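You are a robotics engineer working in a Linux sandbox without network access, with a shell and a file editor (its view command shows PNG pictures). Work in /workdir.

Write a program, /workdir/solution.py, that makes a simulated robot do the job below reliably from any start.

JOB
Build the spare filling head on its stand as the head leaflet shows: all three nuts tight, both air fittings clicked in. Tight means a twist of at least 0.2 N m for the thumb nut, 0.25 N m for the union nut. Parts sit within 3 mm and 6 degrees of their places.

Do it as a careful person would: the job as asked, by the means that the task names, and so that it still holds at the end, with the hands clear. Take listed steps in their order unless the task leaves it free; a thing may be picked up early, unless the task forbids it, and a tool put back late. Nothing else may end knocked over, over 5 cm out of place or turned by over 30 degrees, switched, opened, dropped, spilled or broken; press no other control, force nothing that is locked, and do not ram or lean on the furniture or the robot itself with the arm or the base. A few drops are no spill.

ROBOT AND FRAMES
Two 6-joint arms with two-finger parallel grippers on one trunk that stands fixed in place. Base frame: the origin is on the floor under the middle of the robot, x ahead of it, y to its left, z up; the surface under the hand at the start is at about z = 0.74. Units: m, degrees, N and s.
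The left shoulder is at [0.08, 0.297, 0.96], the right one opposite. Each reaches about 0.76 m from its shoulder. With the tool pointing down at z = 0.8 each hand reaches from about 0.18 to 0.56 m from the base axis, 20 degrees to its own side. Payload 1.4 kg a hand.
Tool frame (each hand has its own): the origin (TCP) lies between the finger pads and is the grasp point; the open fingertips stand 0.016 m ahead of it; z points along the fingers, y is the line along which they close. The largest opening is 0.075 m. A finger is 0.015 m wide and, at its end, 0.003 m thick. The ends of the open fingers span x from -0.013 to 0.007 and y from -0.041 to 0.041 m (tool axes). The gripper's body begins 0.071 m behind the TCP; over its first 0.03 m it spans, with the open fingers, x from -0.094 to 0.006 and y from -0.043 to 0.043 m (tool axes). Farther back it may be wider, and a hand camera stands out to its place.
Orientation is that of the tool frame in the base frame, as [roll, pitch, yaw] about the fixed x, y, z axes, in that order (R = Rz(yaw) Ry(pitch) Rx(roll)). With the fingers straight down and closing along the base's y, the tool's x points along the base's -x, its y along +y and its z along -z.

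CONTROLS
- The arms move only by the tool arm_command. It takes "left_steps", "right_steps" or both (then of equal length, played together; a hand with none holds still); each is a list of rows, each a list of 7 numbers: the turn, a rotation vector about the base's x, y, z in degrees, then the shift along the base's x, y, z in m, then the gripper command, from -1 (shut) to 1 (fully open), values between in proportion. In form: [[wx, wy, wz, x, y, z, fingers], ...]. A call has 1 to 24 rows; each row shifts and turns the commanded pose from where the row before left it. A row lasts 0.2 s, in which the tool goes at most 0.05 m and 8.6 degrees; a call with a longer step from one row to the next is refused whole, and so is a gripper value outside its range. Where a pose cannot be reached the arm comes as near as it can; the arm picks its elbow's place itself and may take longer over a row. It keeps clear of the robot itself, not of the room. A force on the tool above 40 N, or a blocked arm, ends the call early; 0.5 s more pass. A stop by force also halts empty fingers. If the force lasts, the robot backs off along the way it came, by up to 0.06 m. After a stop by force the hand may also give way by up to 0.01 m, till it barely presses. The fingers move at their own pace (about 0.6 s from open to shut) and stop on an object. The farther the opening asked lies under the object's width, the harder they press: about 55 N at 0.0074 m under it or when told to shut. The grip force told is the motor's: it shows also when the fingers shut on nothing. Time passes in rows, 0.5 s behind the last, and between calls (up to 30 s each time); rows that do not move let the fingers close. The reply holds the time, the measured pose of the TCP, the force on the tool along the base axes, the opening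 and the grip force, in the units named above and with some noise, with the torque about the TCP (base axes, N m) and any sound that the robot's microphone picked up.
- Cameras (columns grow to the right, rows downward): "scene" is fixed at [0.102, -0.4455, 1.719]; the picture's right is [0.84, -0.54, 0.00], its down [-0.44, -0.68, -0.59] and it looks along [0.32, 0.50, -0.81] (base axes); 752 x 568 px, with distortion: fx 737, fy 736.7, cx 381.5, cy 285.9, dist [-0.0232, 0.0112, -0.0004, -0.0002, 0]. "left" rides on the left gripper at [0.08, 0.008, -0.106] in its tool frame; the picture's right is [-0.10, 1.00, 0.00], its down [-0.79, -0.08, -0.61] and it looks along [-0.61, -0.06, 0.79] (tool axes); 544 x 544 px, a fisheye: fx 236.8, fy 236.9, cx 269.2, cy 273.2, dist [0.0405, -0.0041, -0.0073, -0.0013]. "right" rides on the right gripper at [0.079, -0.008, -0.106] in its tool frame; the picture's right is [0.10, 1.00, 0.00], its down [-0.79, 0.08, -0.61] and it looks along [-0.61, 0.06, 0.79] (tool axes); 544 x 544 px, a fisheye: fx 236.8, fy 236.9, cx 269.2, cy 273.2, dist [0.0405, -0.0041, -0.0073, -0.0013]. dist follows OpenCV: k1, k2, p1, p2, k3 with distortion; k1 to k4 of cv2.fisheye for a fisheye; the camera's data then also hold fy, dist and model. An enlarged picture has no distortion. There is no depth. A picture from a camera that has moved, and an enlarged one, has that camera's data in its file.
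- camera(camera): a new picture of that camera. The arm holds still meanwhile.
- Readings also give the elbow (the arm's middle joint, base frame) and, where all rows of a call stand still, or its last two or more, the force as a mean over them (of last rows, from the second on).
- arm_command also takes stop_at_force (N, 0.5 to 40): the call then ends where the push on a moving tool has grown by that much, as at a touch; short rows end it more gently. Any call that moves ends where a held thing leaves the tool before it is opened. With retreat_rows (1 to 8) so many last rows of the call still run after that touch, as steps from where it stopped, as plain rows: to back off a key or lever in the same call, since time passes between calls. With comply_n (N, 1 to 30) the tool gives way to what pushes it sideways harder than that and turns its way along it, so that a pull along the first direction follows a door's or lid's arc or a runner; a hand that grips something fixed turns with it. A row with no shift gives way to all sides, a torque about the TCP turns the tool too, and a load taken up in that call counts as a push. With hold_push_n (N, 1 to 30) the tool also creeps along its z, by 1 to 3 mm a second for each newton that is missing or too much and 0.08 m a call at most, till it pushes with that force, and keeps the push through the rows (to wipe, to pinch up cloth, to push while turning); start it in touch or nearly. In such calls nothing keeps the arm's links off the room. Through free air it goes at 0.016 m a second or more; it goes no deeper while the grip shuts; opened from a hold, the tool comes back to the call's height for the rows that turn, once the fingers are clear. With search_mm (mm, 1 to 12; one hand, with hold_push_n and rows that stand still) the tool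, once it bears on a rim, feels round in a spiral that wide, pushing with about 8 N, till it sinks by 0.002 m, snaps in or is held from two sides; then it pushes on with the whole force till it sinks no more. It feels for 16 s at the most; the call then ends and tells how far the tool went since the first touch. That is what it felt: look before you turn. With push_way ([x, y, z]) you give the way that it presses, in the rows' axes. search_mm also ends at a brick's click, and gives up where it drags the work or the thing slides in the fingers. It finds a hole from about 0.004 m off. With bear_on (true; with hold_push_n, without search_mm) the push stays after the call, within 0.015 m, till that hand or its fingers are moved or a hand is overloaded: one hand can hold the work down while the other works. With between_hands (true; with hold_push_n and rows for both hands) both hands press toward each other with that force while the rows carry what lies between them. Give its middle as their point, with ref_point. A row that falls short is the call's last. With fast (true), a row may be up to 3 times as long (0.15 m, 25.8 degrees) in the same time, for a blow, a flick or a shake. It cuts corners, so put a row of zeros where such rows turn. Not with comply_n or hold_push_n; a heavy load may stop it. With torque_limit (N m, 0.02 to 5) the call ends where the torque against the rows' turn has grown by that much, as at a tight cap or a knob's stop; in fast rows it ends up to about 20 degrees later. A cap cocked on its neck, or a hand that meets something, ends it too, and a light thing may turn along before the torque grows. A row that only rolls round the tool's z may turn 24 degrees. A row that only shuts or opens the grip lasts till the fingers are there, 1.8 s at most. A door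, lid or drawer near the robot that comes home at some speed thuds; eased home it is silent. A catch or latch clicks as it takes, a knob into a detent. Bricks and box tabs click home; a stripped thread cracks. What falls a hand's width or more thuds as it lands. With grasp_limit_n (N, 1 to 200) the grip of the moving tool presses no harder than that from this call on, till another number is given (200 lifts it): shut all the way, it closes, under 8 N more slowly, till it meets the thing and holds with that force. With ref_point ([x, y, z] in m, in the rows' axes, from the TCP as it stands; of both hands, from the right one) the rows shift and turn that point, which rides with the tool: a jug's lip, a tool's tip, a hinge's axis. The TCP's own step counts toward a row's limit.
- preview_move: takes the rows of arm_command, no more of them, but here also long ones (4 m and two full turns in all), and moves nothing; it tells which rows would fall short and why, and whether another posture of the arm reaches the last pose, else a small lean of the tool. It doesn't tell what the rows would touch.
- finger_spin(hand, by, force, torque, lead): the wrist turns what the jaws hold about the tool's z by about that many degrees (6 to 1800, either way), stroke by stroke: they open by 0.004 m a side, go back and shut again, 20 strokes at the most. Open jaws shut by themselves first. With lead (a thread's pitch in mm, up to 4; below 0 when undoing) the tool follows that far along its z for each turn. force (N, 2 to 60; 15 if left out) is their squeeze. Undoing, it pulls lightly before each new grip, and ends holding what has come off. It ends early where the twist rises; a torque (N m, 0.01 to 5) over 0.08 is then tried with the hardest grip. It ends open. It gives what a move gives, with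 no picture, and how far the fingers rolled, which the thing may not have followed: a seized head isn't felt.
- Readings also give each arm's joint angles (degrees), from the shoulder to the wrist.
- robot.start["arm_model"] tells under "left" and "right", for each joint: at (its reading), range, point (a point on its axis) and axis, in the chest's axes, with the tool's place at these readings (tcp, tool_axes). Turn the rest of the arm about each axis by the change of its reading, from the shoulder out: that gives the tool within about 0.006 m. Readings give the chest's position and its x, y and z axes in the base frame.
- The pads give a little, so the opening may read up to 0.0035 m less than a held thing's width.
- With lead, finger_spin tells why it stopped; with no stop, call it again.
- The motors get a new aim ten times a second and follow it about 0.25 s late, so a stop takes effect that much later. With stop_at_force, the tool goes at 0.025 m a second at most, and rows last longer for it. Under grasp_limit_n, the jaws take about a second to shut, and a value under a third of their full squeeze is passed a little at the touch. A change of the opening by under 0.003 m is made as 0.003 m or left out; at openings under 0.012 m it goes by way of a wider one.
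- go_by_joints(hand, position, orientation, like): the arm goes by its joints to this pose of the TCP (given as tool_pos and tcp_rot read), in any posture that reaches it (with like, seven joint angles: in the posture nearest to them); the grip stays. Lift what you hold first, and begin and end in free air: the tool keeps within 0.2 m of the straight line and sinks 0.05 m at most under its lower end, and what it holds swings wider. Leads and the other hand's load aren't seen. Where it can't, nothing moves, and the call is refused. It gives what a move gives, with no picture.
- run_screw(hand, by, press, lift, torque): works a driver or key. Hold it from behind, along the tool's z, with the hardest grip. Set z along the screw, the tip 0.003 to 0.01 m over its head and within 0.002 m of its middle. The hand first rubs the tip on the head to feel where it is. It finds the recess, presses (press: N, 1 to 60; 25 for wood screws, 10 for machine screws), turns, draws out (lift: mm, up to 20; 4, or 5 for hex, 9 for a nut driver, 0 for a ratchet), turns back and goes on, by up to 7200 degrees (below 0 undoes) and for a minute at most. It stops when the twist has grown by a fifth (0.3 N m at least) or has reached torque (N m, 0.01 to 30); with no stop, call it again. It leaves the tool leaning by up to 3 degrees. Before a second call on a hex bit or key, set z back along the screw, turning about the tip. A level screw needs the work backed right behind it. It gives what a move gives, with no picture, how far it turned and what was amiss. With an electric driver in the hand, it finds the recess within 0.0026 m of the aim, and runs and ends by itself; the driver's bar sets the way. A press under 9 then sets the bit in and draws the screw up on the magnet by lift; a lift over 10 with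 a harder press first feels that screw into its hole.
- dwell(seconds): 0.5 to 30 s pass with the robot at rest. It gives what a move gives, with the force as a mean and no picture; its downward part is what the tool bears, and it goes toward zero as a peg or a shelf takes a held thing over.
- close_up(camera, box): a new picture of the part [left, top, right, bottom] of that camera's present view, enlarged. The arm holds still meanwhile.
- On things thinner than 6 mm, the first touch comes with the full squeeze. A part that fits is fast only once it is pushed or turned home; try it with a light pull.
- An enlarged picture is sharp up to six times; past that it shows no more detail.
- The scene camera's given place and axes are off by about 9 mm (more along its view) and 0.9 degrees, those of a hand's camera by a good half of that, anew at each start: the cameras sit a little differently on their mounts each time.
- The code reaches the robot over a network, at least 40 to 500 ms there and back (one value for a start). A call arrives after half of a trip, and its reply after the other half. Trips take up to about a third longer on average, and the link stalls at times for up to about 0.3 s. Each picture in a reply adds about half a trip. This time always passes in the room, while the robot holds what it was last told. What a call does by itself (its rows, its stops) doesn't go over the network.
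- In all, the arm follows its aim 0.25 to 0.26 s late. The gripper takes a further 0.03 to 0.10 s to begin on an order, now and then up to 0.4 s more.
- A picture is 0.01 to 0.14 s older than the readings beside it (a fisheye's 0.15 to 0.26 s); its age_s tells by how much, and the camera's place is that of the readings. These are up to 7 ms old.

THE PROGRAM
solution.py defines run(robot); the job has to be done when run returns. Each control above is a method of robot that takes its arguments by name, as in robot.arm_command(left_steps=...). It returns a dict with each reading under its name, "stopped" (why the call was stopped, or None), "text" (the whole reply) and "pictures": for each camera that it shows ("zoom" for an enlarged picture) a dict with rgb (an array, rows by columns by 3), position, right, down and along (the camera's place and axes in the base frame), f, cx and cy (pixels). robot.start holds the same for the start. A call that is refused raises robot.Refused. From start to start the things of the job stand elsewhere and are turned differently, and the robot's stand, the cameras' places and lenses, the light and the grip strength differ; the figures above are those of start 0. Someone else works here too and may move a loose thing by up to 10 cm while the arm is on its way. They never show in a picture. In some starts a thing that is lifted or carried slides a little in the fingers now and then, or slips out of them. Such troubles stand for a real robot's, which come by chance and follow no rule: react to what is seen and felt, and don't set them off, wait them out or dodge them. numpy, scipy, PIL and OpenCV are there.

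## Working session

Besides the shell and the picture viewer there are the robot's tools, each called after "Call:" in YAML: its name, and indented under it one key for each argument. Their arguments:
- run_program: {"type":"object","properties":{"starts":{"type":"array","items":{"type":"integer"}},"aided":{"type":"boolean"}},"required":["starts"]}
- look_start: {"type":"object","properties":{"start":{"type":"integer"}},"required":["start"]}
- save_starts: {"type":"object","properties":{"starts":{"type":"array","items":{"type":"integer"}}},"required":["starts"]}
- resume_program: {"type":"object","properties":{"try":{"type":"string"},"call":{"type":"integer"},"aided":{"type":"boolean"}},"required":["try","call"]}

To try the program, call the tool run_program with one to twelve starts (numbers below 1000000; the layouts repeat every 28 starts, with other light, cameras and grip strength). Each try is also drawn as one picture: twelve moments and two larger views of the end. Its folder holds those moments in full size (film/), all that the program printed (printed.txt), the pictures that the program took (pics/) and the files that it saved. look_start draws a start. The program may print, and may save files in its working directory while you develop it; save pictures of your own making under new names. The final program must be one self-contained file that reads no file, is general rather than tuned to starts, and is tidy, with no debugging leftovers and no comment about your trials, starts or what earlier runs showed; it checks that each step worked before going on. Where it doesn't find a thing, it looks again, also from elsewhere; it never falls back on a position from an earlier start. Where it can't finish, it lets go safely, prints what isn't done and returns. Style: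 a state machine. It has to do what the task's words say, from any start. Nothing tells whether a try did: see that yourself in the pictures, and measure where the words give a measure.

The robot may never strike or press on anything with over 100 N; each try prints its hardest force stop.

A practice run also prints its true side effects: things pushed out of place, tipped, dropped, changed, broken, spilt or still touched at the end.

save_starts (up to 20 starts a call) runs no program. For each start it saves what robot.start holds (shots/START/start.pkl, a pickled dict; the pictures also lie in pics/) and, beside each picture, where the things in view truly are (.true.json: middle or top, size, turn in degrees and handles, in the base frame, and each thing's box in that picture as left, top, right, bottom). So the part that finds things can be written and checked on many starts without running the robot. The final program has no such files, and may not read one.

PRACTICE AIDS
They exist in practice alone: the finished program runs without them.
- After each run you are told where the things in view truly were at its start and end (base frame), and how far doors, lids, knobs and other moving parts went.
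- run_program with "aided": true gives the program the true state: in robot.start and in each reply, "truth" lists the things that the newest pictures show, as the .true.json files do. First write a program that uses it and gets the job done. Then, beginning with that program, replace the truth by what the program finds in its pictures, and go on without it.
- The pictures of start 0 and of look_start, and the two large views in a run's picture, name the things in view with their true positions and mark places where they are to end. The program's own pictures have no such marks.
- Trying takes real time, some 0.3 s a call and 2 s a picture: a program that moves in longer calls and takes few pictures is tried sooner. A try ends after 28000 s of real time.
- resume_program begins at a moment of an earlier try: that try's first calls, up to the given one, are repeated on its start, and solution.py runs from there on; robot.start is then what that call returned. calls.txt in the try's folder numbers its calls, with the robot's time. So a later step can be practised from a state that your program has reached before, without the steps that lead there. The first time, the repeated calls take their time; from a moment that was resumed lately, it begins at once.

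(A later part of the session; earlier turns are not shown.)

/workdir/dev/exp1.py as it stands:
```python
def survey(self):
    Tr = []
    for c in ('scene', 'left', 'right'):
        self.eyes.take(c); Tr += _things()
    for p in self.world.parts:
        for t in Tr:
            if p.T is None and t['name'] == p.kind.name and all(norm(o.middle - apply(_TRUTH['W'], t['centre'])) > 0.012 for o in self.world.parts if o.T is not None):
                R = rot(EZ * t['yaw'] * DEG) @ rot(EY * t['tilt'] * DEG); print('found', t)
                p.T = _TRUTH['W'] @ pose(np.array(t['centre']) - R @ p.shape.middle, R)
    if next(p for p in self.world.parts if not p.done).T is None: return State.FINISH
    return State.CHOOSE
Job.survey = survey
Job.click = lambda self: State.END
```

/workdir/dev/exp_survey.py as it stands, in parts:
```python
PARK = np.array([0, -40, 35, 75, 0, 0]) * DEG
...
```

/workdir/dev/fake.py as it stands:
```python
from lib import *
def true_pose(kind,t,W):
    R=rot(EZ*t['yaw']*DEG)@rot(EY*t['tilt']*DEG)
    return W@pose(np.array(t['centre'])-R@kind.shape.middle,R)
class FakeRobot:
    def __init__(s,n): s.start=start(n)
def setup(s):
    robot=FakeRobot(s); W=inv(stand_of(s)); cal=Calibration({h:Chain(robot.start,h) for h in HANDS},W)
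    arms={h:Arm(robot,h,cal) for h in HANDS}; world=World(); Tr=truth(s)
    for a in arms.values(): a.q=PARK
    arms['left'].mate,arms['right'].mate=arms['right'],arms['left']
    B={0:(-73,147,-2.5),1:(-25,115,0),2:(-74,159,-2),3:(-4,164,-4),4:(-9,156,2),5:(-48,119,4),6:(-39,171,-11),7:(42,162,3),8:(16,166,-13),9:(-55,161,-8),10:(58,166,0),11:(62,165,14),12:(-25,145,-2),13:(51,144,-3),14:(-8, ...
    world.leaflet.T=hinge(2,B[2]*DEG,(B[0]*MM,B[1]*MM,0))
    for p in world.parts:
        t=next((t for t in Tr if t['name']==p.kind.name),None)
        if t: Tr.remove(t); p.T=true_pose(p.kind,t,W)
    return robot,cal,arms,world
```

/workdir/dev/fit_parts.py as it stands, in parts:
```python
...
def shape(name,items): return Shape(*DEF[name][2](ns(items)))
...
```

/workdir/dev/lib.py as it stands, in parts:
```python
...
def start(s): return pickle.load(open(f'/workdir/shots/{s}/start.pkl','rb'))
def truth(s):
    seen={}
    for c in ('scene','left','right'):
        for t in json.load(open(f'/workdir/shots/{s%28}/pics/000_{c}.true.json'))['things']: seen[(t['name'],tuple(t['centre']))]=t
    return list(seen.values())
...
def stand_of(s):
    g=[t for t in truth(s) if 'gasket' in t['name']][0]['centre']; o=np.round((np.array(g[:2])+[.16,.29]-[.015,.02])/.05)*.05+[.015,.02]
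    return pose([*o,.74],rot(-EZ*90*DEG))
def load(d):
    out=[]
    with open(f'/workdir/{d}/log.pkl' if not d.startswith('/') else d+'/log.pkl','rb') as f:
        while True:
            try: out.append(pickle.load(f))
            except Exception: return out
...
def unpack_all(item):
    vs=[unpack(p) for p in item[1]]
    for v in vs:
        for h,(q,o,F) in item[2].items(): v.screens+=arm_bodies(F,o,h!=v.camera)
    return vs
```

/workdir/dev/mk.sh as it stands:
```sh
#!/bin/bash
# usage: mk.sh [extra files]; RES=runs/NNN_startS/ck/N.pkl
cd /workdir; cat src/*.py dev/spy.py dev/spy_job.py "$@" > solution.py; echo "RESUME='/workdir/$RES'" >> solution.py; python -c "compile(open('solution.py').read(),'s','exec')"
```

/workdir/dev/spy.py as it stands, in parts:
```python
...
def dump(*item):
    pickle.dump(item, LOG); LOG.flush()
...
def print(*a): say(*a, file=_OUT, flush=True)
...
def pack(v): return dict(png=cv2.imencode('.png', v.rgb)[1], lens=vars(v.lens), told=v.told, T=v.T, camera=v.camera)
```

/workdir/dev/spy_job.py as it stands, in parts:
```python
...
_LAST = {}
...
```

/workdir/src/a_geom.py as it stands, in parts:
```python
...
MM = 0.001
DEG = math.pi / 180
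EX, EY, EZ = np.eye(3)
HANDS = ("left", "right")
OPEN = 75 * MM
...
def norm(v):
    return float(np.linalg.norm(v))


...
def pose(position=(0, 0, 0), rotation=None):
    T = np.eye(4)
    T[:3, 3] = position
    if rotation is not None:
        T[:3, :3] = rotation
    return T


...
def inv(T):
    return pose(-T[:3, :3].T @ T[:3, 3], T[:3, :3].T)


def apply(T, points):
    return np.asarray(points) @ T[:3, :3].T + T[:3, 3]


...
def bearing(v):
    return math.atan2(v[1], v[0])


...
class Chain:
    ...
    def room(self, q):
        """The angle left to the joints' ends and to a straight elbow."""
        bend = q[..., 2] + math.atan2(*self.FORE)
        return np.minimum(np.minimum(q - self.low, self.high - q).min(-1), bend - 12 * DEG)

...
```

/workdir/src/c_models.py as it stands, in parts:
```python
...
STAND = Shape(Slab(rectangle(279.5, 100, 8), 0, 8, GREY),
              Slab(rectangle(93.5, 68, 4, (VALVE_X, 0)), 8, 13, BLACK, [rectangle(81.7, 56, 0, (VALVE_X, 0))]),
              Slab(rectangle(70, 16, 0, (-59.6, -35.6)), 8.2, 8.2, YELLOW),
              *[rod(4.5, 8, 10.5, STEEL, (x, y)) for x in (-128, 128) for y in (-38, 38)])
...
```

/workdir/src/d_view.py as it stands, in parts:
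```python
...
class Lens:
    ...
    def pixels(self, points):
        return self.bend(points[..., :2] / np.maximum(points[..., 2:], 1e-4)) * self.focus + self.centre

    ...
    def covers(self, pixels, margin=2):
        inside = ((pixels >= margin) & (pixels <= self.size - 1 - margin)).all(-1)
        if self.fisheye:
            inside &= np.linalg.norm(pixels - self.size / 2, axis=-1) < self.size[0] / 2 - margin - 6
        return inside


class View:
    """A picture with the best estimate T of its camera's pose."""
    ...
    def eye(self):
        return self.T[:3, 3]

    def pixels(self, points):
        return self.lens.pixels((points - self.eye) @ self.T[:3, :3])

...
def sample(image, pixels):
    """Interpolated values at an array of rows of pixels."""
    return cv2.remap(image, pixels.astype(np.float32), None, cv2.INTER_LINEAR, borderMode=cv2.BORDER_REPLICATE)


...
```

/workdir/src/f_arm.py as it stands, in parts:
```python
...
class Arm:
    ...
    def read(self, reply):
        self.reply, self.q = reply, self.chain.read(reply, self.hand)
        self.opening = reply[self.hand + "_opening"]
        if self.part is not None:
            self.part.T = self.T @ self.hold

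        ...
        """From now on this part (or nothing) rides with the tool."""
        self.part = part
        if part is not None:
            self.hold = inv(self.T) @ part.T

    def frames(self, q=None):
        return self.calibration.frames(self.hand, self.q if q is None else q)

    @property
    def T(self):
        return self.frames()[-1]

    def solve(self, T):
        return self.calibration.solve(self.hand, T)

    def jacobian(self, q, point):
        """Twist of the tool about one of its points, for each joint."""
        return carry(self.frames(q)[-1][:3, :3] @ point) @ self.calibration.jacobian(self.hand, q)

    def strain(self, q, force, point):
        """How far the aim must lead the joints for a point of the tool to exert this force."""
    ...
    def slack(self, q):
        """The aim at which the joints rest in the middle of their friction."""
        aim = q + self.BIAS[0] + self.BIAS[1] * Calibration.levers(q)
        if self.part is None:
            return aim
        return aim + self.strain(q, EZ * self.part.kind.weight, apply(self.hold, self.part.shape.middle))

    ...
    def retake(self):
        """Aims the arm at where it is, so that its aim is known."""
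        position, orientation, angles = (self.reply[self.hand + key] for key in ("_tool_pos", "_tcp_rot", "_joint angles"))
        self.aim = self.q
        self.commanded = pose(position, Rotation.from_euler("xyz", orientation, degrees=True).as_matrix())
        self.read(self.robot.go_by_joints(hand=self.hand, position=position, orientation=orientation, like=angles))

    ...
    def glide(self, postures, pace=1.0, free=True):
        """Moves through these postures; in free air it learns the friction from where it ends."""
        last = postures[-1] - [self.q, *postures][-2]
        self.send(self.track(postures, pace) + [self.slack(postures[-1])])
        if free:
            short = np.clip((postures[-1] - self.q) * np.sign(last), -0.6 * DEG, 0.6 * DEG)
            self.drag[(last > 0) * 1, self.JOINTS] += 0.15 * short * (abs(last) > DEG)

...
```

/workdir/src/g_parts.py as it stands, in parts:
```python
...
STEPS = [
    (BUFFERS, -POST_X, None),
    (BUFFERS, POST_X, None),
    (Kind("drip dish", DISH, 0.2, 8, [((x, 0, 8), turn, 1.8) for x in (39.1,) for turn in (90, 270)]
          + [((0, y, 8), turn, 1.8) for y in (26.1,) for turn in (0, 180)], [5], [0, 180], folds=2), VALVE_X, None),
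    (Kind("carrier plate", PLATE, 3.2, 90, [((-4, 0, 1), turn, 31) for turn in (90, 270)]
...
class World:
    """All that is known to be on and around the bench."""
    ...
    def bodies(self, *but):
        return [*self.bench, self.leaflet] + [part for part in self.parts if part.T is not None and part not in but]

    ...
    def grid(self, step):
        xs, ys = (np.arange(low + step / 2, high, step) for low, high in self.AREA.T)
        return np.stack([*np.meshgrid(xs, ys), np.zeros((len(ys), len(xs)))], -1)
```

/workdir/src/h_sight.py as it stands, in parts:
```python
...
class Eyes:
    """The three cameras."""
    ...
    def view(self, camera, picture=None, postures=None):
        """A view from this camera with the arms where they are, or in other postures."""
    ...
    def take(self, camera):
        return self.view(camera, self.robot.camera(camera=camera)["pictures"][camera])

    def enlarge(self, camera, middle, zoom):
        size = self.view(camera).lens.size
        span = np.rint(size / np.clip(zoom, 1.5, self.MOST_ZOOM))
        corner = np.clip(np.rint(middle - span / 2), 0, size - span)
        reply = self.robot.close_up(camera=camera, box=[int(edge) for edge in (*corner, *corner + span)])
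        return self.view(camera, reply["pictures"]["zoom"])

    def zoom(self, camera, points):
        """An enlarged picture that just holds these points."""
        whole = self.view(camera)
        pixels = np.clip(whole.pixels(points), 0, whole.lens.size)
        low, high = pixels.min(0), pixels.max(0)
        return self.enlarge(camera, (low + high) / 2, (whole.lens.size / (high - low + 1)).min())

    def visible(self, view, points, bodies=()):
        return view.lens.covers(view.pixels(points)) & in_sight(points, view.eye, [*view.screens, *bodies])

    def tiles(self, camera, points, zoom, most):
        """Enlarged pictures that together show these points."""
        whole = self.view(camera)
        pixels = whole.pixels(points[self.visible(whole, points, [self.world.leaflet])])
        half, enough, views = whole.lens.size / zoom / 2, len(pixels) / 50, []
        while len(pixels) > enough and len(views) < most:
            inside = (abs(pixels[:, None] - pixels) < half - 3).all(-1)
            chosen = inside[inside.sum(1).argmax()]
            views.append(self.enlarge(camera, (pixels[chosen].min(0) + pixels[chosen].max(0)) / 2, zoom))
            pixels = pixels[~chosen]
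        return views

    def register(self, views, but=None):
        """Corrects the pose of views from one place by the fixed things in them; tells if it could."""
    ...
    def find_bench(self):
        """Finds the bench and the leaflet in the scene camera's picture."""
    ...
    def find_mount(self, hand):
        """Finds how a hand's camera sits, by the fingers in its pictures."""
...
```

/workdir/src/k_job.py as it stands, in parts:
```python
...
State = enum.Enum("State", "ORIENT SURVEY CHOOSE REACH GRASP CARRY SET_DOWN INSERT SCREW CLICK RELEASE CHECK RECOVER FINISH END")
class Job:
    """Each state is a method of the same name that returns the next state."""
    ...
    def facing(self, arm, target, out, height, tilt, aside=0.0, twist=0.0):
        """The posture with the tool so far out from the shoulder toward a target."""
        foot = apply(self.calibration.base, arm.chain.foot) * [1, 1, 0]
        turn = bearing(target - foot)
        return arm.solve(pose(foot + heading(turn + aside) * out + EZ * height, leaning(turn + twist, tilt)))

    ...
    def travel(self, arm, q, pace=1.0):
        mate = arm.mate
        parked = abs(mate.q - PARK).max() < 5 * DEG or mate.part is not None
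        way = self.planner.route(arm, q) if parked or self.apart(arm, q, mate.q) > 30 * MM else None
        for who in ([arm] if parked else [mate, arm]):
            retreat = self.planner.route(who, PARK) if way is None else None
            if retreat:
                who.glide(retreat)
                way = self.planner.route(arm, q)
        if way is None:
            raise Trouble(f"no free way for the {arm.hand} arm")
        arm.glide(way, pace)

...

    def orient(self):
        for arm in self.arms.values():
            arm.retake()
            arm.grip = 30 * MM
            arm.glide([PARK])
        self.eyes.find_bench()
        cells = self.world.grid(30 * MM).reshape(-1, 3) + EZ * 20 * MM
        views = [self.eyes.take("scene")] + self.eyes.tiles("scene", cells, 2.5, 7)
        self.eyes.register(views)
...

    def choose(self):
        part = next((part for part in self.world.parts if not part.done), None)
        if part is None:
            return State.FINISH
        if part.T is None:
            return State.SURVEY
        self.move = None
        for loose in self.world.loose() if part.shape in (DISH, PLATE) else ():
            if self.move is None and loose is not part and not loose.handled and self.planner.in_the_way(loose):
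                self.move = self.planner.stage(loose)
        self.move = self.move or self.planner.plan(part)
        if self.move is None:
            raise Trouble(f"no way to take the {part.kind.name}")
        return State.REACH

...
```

```bash
cd /workdir && grep "eye_on" runs/018_start3/dev.txt | sed -n '9,20p' | cut -c1-140; grep -A3 "^SURVEY call 29\|^SURVEY call 30" runs/018_start3/dev.txt | grep found; python - <<'EOF'
import cv2,numpy as np
ims=[cv2.imread('/workdir/runs/018_start3/ov/%03d.jpg'%n) for n in (22,23,31,32,33)]+[cv2.imread('/workdir/runs/018_start0/ov/003.jpg')]
print([None if i is None else i.shape for i in ims])
a=np.hstack([i for i in ims[:5] if i is not None][-3:]); b=ims[5][:,:a.shape[1]]
cv2.imwrite('/workdir/dev/p.png',np.vstack([a,b]))
EOF
```

```text
  eye_on #22 False sup 0.00/0 [0. 0. 0.] [0. 0. 0.] true-est [0. 0. 0.] tilt 0 yaw -167 foot 0
  eye_on #23 False sup 0.00/0 [0. 0. 0.] [0. 0. 0.] true-est [0. 0. 0.] tilt 0 yaw -167 foot 0
  eye_on #24 False sup 0.00/0 [0. 0. 0.] [0. 0. 0.] true-est [0. 0. 0.] tilt 0 yaw -167 foot 0
  eye_on #25 False sup 0.00/0 [0. 0. 0.] [0. 0. 0.] true-est [0. 0. 0.] tilt 0 yaw -167 foot 0
  eye_on #26 False sup 0.00/0 [ 1.02 -0.44 -0.01] [ 0. -0. -0.] true-est [0. 0. 0.] tilt 0 yaw -167 foot 0
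  eye_on #27 False sup 0.00/0 [0. 0. 0.] [0. 0. 0.] true-est [0. 0. 0.] tilt 0 yaw -167 foot 0
  eye_on #28 False sup 0.00/0 [0. 0. 0.] [0. 0. 0.] true-est [0. 0. 0.] tilt 0 yaw -167 foot 0
  eye_on #29 False sup 0.00/0 [0. 0. 0.] [0. 0. 0.] true-est [0. 0. 0.] tilt 0 yaw -167 foot 0
  eye_on #30 False sup 0.00/0 [0. 0. 0.] [0. 0. 0.] true-est [0. 0. 0.] tilt 0 yaw -167 foot 0
  eye_on #31 True sup 0.97/14 [ 0.79 -0.19  0.02] [ 0.  0. -0.] true-est [-0.8  0.2 -0. ] tilt 0 yaw -167 foot 0
  eye_on #32 False sup 0.00/0 [0. 0. 0.] [0. 0. 0.] true-est [-0.8  0.2 -0. ] tilt 0 yaw -167 foot 0
  eye_on #33 True sup 0.37/197 [2.4  1.12 1.36] [-0.16 -0.1  -3.25] true-est [-2.4 -1.1 -1.4] tilt 54 yaw 180 foot -8
found {'name': 'thumb nut', 'centre': [0.539, 0.145, 0.752], 'size': [0.026, 0.026, 0.02], 'yaw': 180.0, 'tilt': 54, 'foot_top_z': [0.732, 0.772]}
found {'name': 'thumb nut', 'centre': [0.2, 0.302, 0.976], 'size': [0.026, 0.026, 0.02], 'yaw': 179.0, 'tilt': 94, 'foot_top_z': [0.957, 0.994]}
[(400, 400, 3), (400, 400, 3), (400, 400, 3), (400, 400, 3), (400, 400, 3), (400, 1331, 3)]
```

View /workdir/dev/p.png

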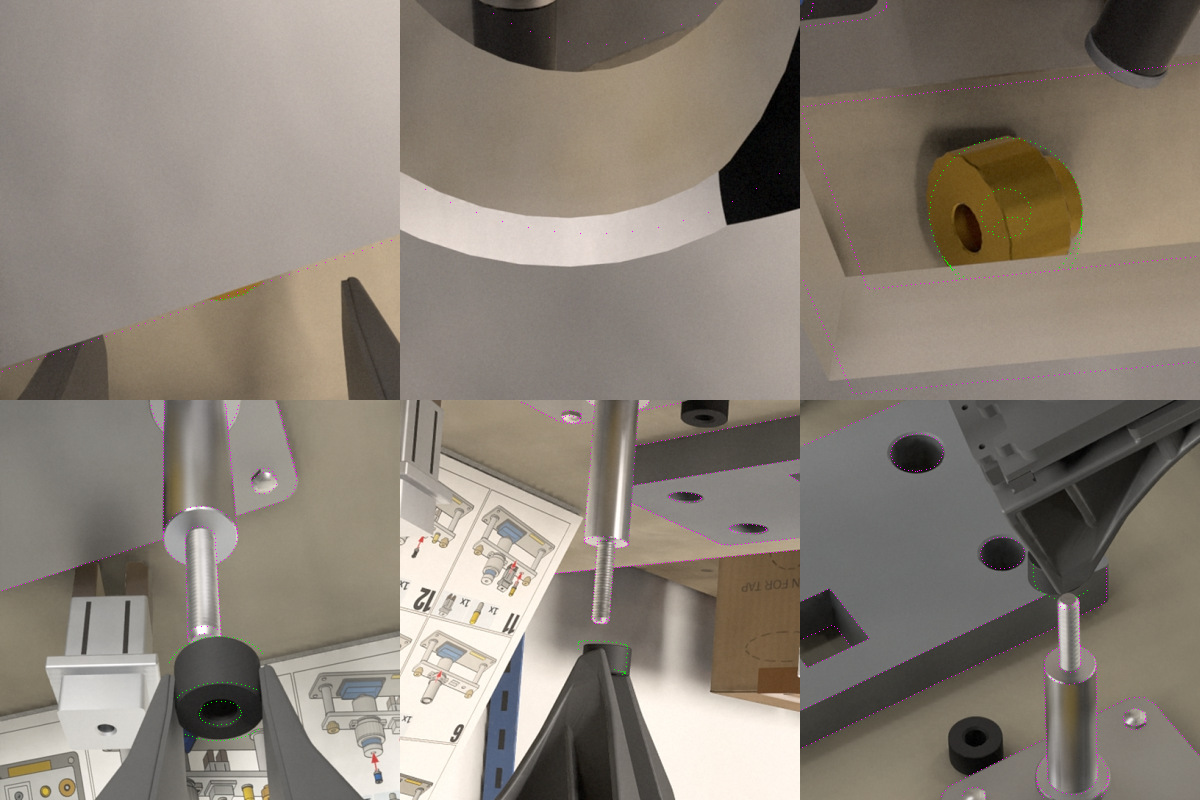

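```bash
cd /workdir && cat > dev/sv.py <<'EOF'
from fake import *
RUNS={int(d.split('start')[1]):d[9:] for d in sorted(glob.glob('/workdir/runs/01[12]_*'))}
def survey_data(s):
    L=load(RUNS[s]); groups=[unpack_all(x) for x in L if x[0]=='views']
    world=World(); world.leaflet.T=[x for x in L if x[0]=='leaflet'][0][1]
    return world,groups
EOF
cat > dev/t.py <<'EOF'
from sv import *
world,groups=survey_data(12); ims=[]
P=world.grid(MM)[::-1]
for g in groups:
    print(g[0].camera,len(g),(g[0].eye/MM).round(),[round(v.lens.focus[0]) for v in g])
    im=np.zeros((*P.shape[:2],3),np.uint8)
    for v in g:
        px=v.pixels(P); ok=v.lens.covers(px)&(((P-v.eye)@v.T[:3,2])>0.01); im[ok]=sample(v.rgb,px)[ok]
    ims.append(im)
cv2.imwrite('dev/p.png',np.vstack([np.hstack(ims[:2]),np.hstack(ims[3:5])])[...,::-1])
EOF
python dev/t.py
```

```text
scene 5 [ 768. -374.  742.] [679, 1680, 1689, 1680, 1675]
left 5 [ -89. -210.  304.] [237, 226, 261, 265, 127]
left 5 [-228. -234.  306.] [237, 338, 262, 221, 127]
right 5 [ 187. -183.  294.] [237, 348, 260, 127, 127]
right 5 [ 387. -223.  296.] [237, 370, 252, 127, 230]
```

View /workdir/dev/p.png

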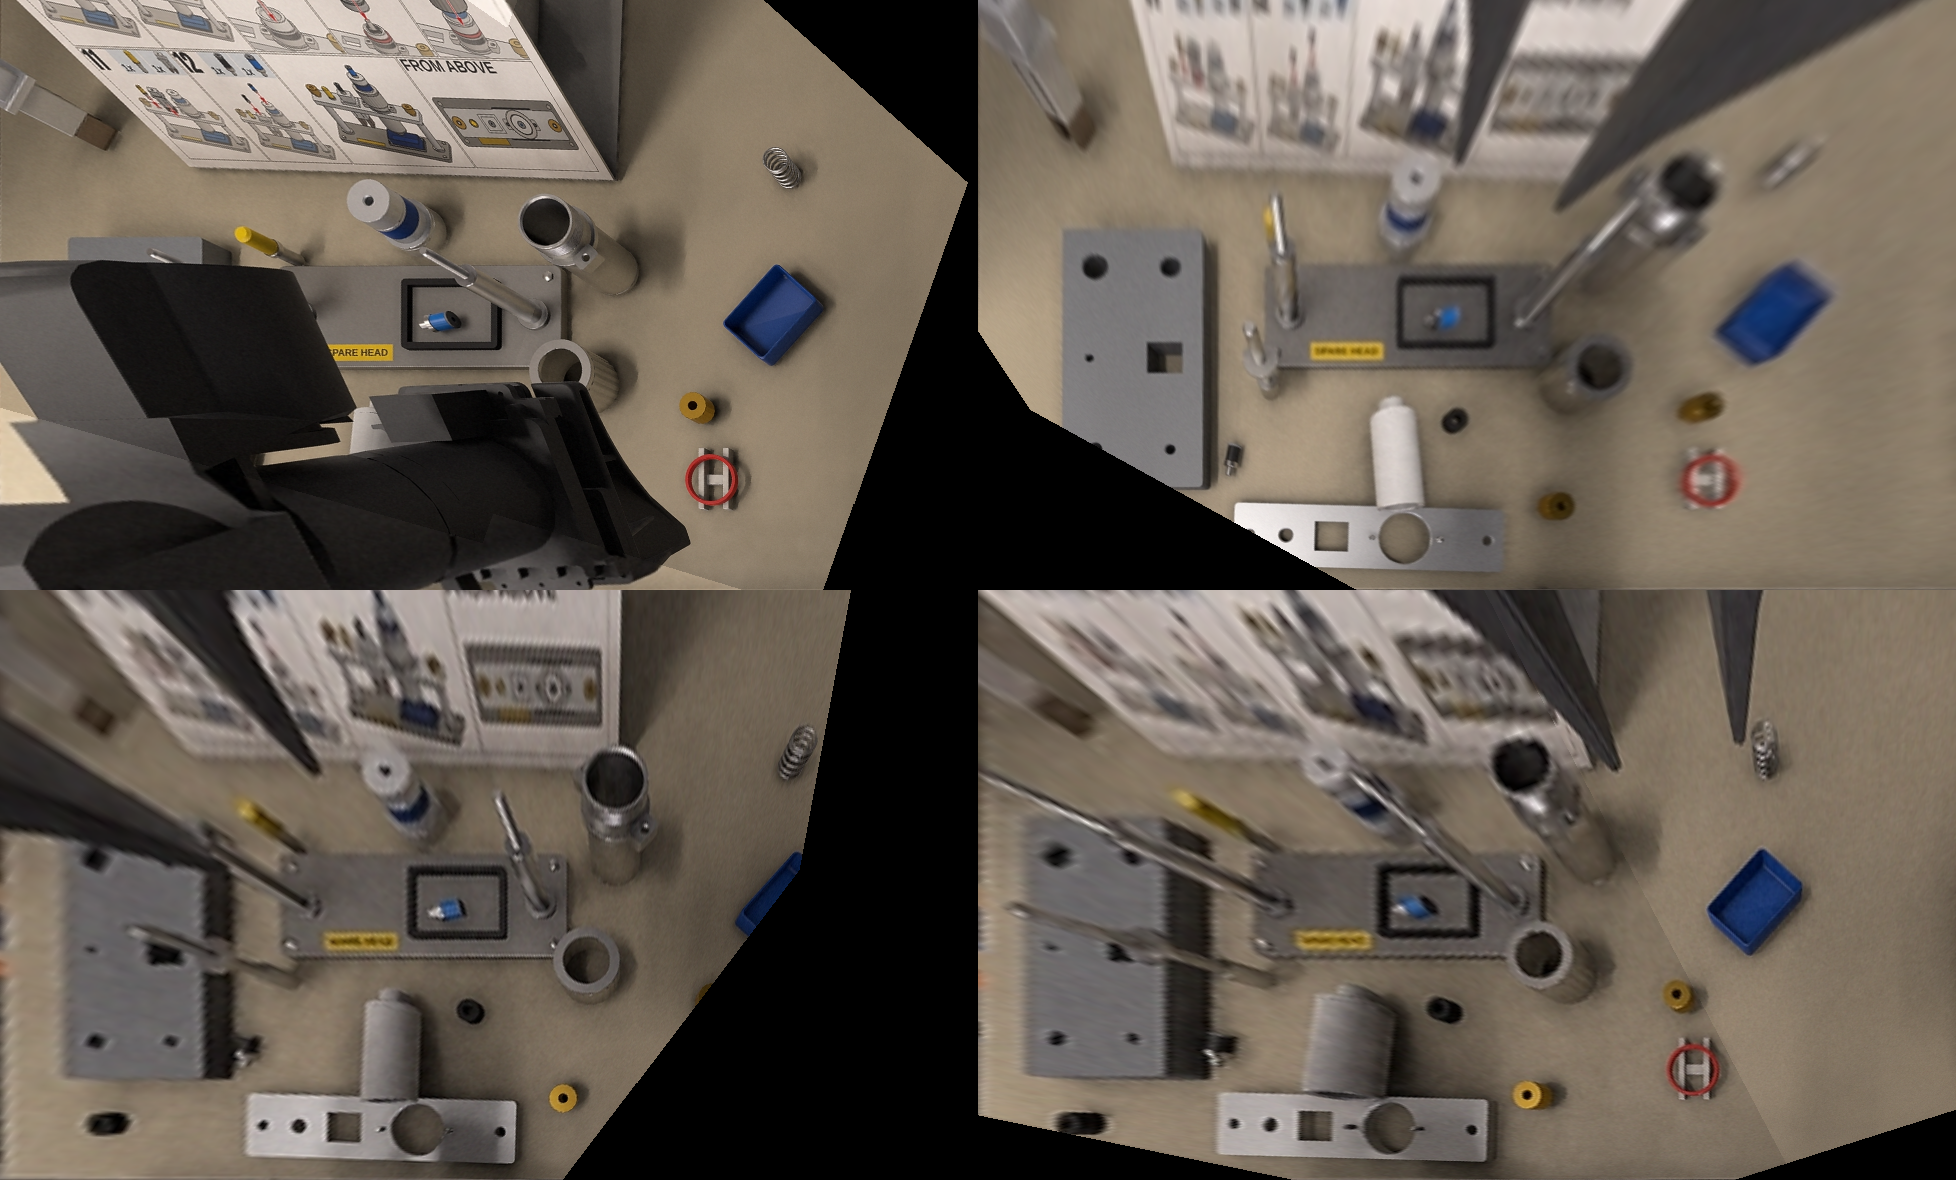

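```bash
cd /workdir && cat dev/exp_survey.py | head -20; cat > dev/t.py <<'EOF'
from fake import *
pts=np.array([apply(inv(stand_of(s)),t['centre']) for s in range(20) for t in truth(s) if t['name'] in [k[0].name for k in STEPS]])
print(pts.min(0)/MM,pts.max(0)/MM)
print({(t['name'],tuple((apply(inv(stand_of(s)),t['centre'])/MM/20).round()*20)) for s in range(20) for t in truth(s) if t['name'] not in [k[0].name for k in STEPS]}.__len__(), {t['name'] for s in range(20) for t in truth(s)}-{k[0].name for k in STEPS})
for s in range(0,20,2):
    robot,cal,arms,world=setup(s); e=Eyes(robot,arms,cal,world); out=[]
    for q in ([0,-40,35,75,0,0],[-40,-40,35,75,0,0],[-70,-40,35,75,0,0],[-90,-40,35,75,0,0],[-70,-10,25,75,0,0],[-70,10,0,80,0,0],[-70,-80,65,55,0,0]):
        v=e.view('scene',postures={'right':np.array(q)*DEG}); out.append(e.visible(v,pts).mean())
    print(s,(View(robot.start['pictures']['scene']).eye).round(2),np.array(out),v.lens.covers(v.pixels(pts)).mean().round(2), arms['right'].chain.low/DEG if s==0 else '')
EOF
python dev/t.py
```

```text
PARK = np.array([0, -40, 35, 75, 0, 0]) * DEG
def tool_pose(p, az, tilt): return pose(p, rot(EZ * az) @ rot(EY * (math.pi - tilt)))
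def run(robot):
    chains = {h: Chain(robot.start, h) for h in HANDS}
    cal = Calibration(chains, inv(hinge(2, -90 * DEG, (0.52, 0.12, 0.74))))
    arms = {h: Arm(robot, h, cal) for h in HANDS}; world = World(); eyes = Eyes(robot, arms, cal, world)
    def keep(views, ok): dump('views', [pack(v) for v in views], {h: (a.q, a.opening, a.frames()) for h, a in arms.items()}, ok)
    for a in arms.values(): a.grip = 30 * MM; a.glide([PARK])
    eyes.find_bench(); print('base', inv(cal.base)[:3, 3] / MM); dump('leaflet', world.leaflet.T)
    G = world.grid(30 * MM).reshape(-1, 3) + EZ * 0.02
    views = [eyes.take('scene')] + eyes.tiles('scene', G, 2.5, 7); ok = eyes.register(views); eyes.scene = views[0].T; keep(views, ok); print('scene', len(views), ok)
    for h, x in (('left', 0.02), ('left', -0.27), ('right', 0.0), ('right', 0.33)):
        a = arms[h]; foot = apply(cal.base, a.chain.foot); to = np.array([x, 0, 0]) - foot; az = math.atan2(to[1], to[0])
        r = np.clip(norm(to[:2]) - 0.13, 0.3, 0.42)
        if np.abs(arms[other(h)].q - PARK).max() > 0.2: arms[other(h)].glide([PARK])
        a.glide([a.solve(tool_pose(foot * [1, 1, 0] + heading(az) * r + EZ * 0.23, az, 20 * DEG))])
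        if abs(x) < 0.1:
            m0 = eyes.mounts[h]; print('mount', eyes.find_mount(h), np.concatenate(gap(m0, eyes.mounts[h])) * 1000)
        near = G[np.linalg.norm(G - a.T[:3, 3] * [1, 1, 0], axis=1) < 0.42]
        views = [eyes.take(h)] + eyes.tiles(h, near, 2.4, 5)
[-394. -230.    6.] [467. 240.  59.]
0 set()
0 [ 0.1  -0.45  1.72] [0.87 0.99 0.99 0.99 0.99 0.99 0.99] 0.99 [-148.  -88.  -88.  -88.  -88. -118.]
2 [ 0.15 -0.74  1.52] [0.81 0.84 1.   1.   0.99 0.98 1.  ] 1.0 
4 [0.16 0.98 1.49] [0.98 0.98 0.98 0.98 0.98 0.98 0.98] 1.0 
6 [0.38 0.53 1.63] [1. 1. 1. 1. 1. 1. 1.] 1.0 
8 [0.17 0.81 1.97] [0.98 0.98 0.98 0.98 0.98 0.98 0.98] 1.0 
10 [-0.   -1.01  1.63] [0.74 0.7  0.87 1.   0.66 0.4  1.  ] 1.0 
12 [ 0.09 -0.66  1.48] [0.4  0.36 0.84 1.   0.77 0.56 1.  ] 1.0 
14 [ 0.19 -0.87  1.94] [0.95 1.   1.   1.   1.   1.   1.  ] 1.0 
16 [0.2  0.73 1.52] [0.99 0.99 0.99 0.99 0.99 0.99 0.99] 1.0 
18 [ 0.13 -0.22  1.8 ] [0.93 0.98 0.98 0.98 0.98 0.98 0.98] 1.0 
```

```bash
cd /workdir && python - <<'EOF'
p='src/k_job.py'; s=open(p).read()
a=s.index('    def orient(self'); b=s.index('    def choose(self')
s=s[:a]+'''    def clear_scene(self):
        """Folds the arms out of the scene camera's view."""
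        side = View(self.eyes.first["scene"]).eye[1]
        for arm in self.arms.values():
            swivel = math.copysign(88 * DEG, side) * (side * arm.chain.foot[1] > 0)
            if abs(arm.q - PARK)[1:].max() > 5 * DEG:
                self.travel(arm, PARK)
            if abs(arm.q[0] - swivel) > 5 * DEG:
                arm.glide([PARK + np.eye(6)[0] * swivel])

    def sight_from_above(self):
        self.clear_scene()
        cells = self.world.grid(30 * MM).reshape(-1, 3) + EZ * 20 * MM
        views = [self.eyes.take("scene")] + self.eyes.tiles("scene", cells, 2.5, 7)
        if self.eyes.register(views):
            self.eyes.scene = views[0].T
            return views
        return None

    def sight_of(self, target):
        """Views of the table round a target from the nearer hand, or None."""
        arm = min(self.arms.values(), key=lambda arm: norm(arm.foot - target))
        away = norm(arm.foot - target)
        tilt = np.interp(away, [0.2, 0.6], [0, 32]) * DEG
        for height in (0.25, 0.29, 0.33):
            q = self.facing(arm, target, np.interp(away, [0.2, 0.6], [0.22, 0.41]), height, tilt)
            if arm.chain.room(q) > 3 * DEG and self.planner.slack(arm, q[None], OPEN, self.world.bodies(), 0.1)[0] > 15 * MM:
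                self.travel(arm, q)
                cells = self.world.grid(25 * MM).reshape(-1, 3) + EZ * 20 * MM
                whole = self.eyes.take(arm.hand)
                views = [whole] + self.eyes.tiles(arm.hand, cells[np.linalg.norm(cells - target, axis=1) < 0.26], 3.2, 4)
                return views if self.eyes.register(views) else None
        return None

    def orient(self):
        for arm in self.arms.values():
            arm.retake()
            arm.grip = 30 * MM
            arm.glide([PARK])
        self.clear_scene()
        self.eyes.find_bench()
        for hand, arm in self.arms.items():
            far = min(norm(arm.foot) - 0.03, 0.52)
            arm.glide([PARK, self.facing(arm, np.zeros(3), np.clip(far - 0.1, 0.3, 0.42), 0.23, 20 * DEG)])
            self.eyes.find_mount(hand)
            self.eyes.register([self.eyes.take(hand)])
            for out, height, tilt, twist in ((0.33, 0.18, 0, 55), (far, 0.17, 40, 0), (0.33, 0.18, 10, -55), (0.33, 0.22, 55, 0)):
                self.travel(arm, self.facing(arm, np.zeros(3), out, height, tilt * DEG, twist=twist * DEG))
                self.eyes.register([self.eyes.take(hand), self.eyes.zoom(hand, STAND.corners)])
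            arm.grip = OPEN
            self.travel(arm, PARK)
        return State.SURVEY

'''+s[b:]
s=s.replace('''        foot = apply(self.calibration.base, arm.chain.foot) * [1, 1, 0]
        turn = bearing(target - foot)
        return arm.solve(pose(foot + heading''','''        turn = bearing(target - arm.foot)
        return arm.solve(pose(arm.foot + heading''')
s=s.replace("parked = abs(mate.q - PARK).max() < 5 * DEG","parked = abs(mate.q - PARK)[1:].max() < 5 * DEG")
open(p,'w').write(s)
p='src/f_arm.py'; s=open(p).read()
s=s.replace('''    def solve(self, T):''','''    @property
    def foot(self):
        return apply(self.calibration.base, self.chain.foot) * [1, 1, 0]

    def solve(self, T):''')
open(p,'w').write(s)
p='src/h_sight.py'; s=open(p).read()
s=s.replace('''        corner = np.clip(np.rint(middle - span / 2), 0, size - span)
''','''        middle = np.clip(middle, span / 2, size - span / 2)
        while camera in HANDS and norm(abs(middle - size / 2) + span / 2) > 0.6 * size[0]:
            middle += 0.03 * (size / 2 - middle)
        corner = np.clip(np.rint(middle - span / 2), 0, size - span)
''')
s=s.replace('''        half, enough, views''','''        pixels = pixels[whole.lens.covers(pixels, 22 * whole.lens.fisheye)]
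        half, enough, views''')
open(p,'w').write(s)
open('dev/exp_survey.py','w').write('''def survey(self):
    def keep(views):
        print(views and [round(v.lens.focus[0]) for v in views])
        if views: dump('views', [pack(v) for v in views], {h: (a.q, a.opening, a.frames()) for h, a in self.arms.items()}, True)
    dump('leaflet', self.world.leaflet.T)
    keep(self.sight_from_above())
    for x, y in ((-300, 90), (-300, -170), (-40, -170), (-40, 70), (200, 70), (200, -170), (420, -170), (420, 90)):
        keep(self.sight_of(np.array([x, y, 0]) * MM))
    print('|'.join(_LAST['reg']))
    return State.FINISH
Job.survey = survey
''')
EOF
dev/mk.sh dev/exp_survey.py
```

```text
(no output)
```

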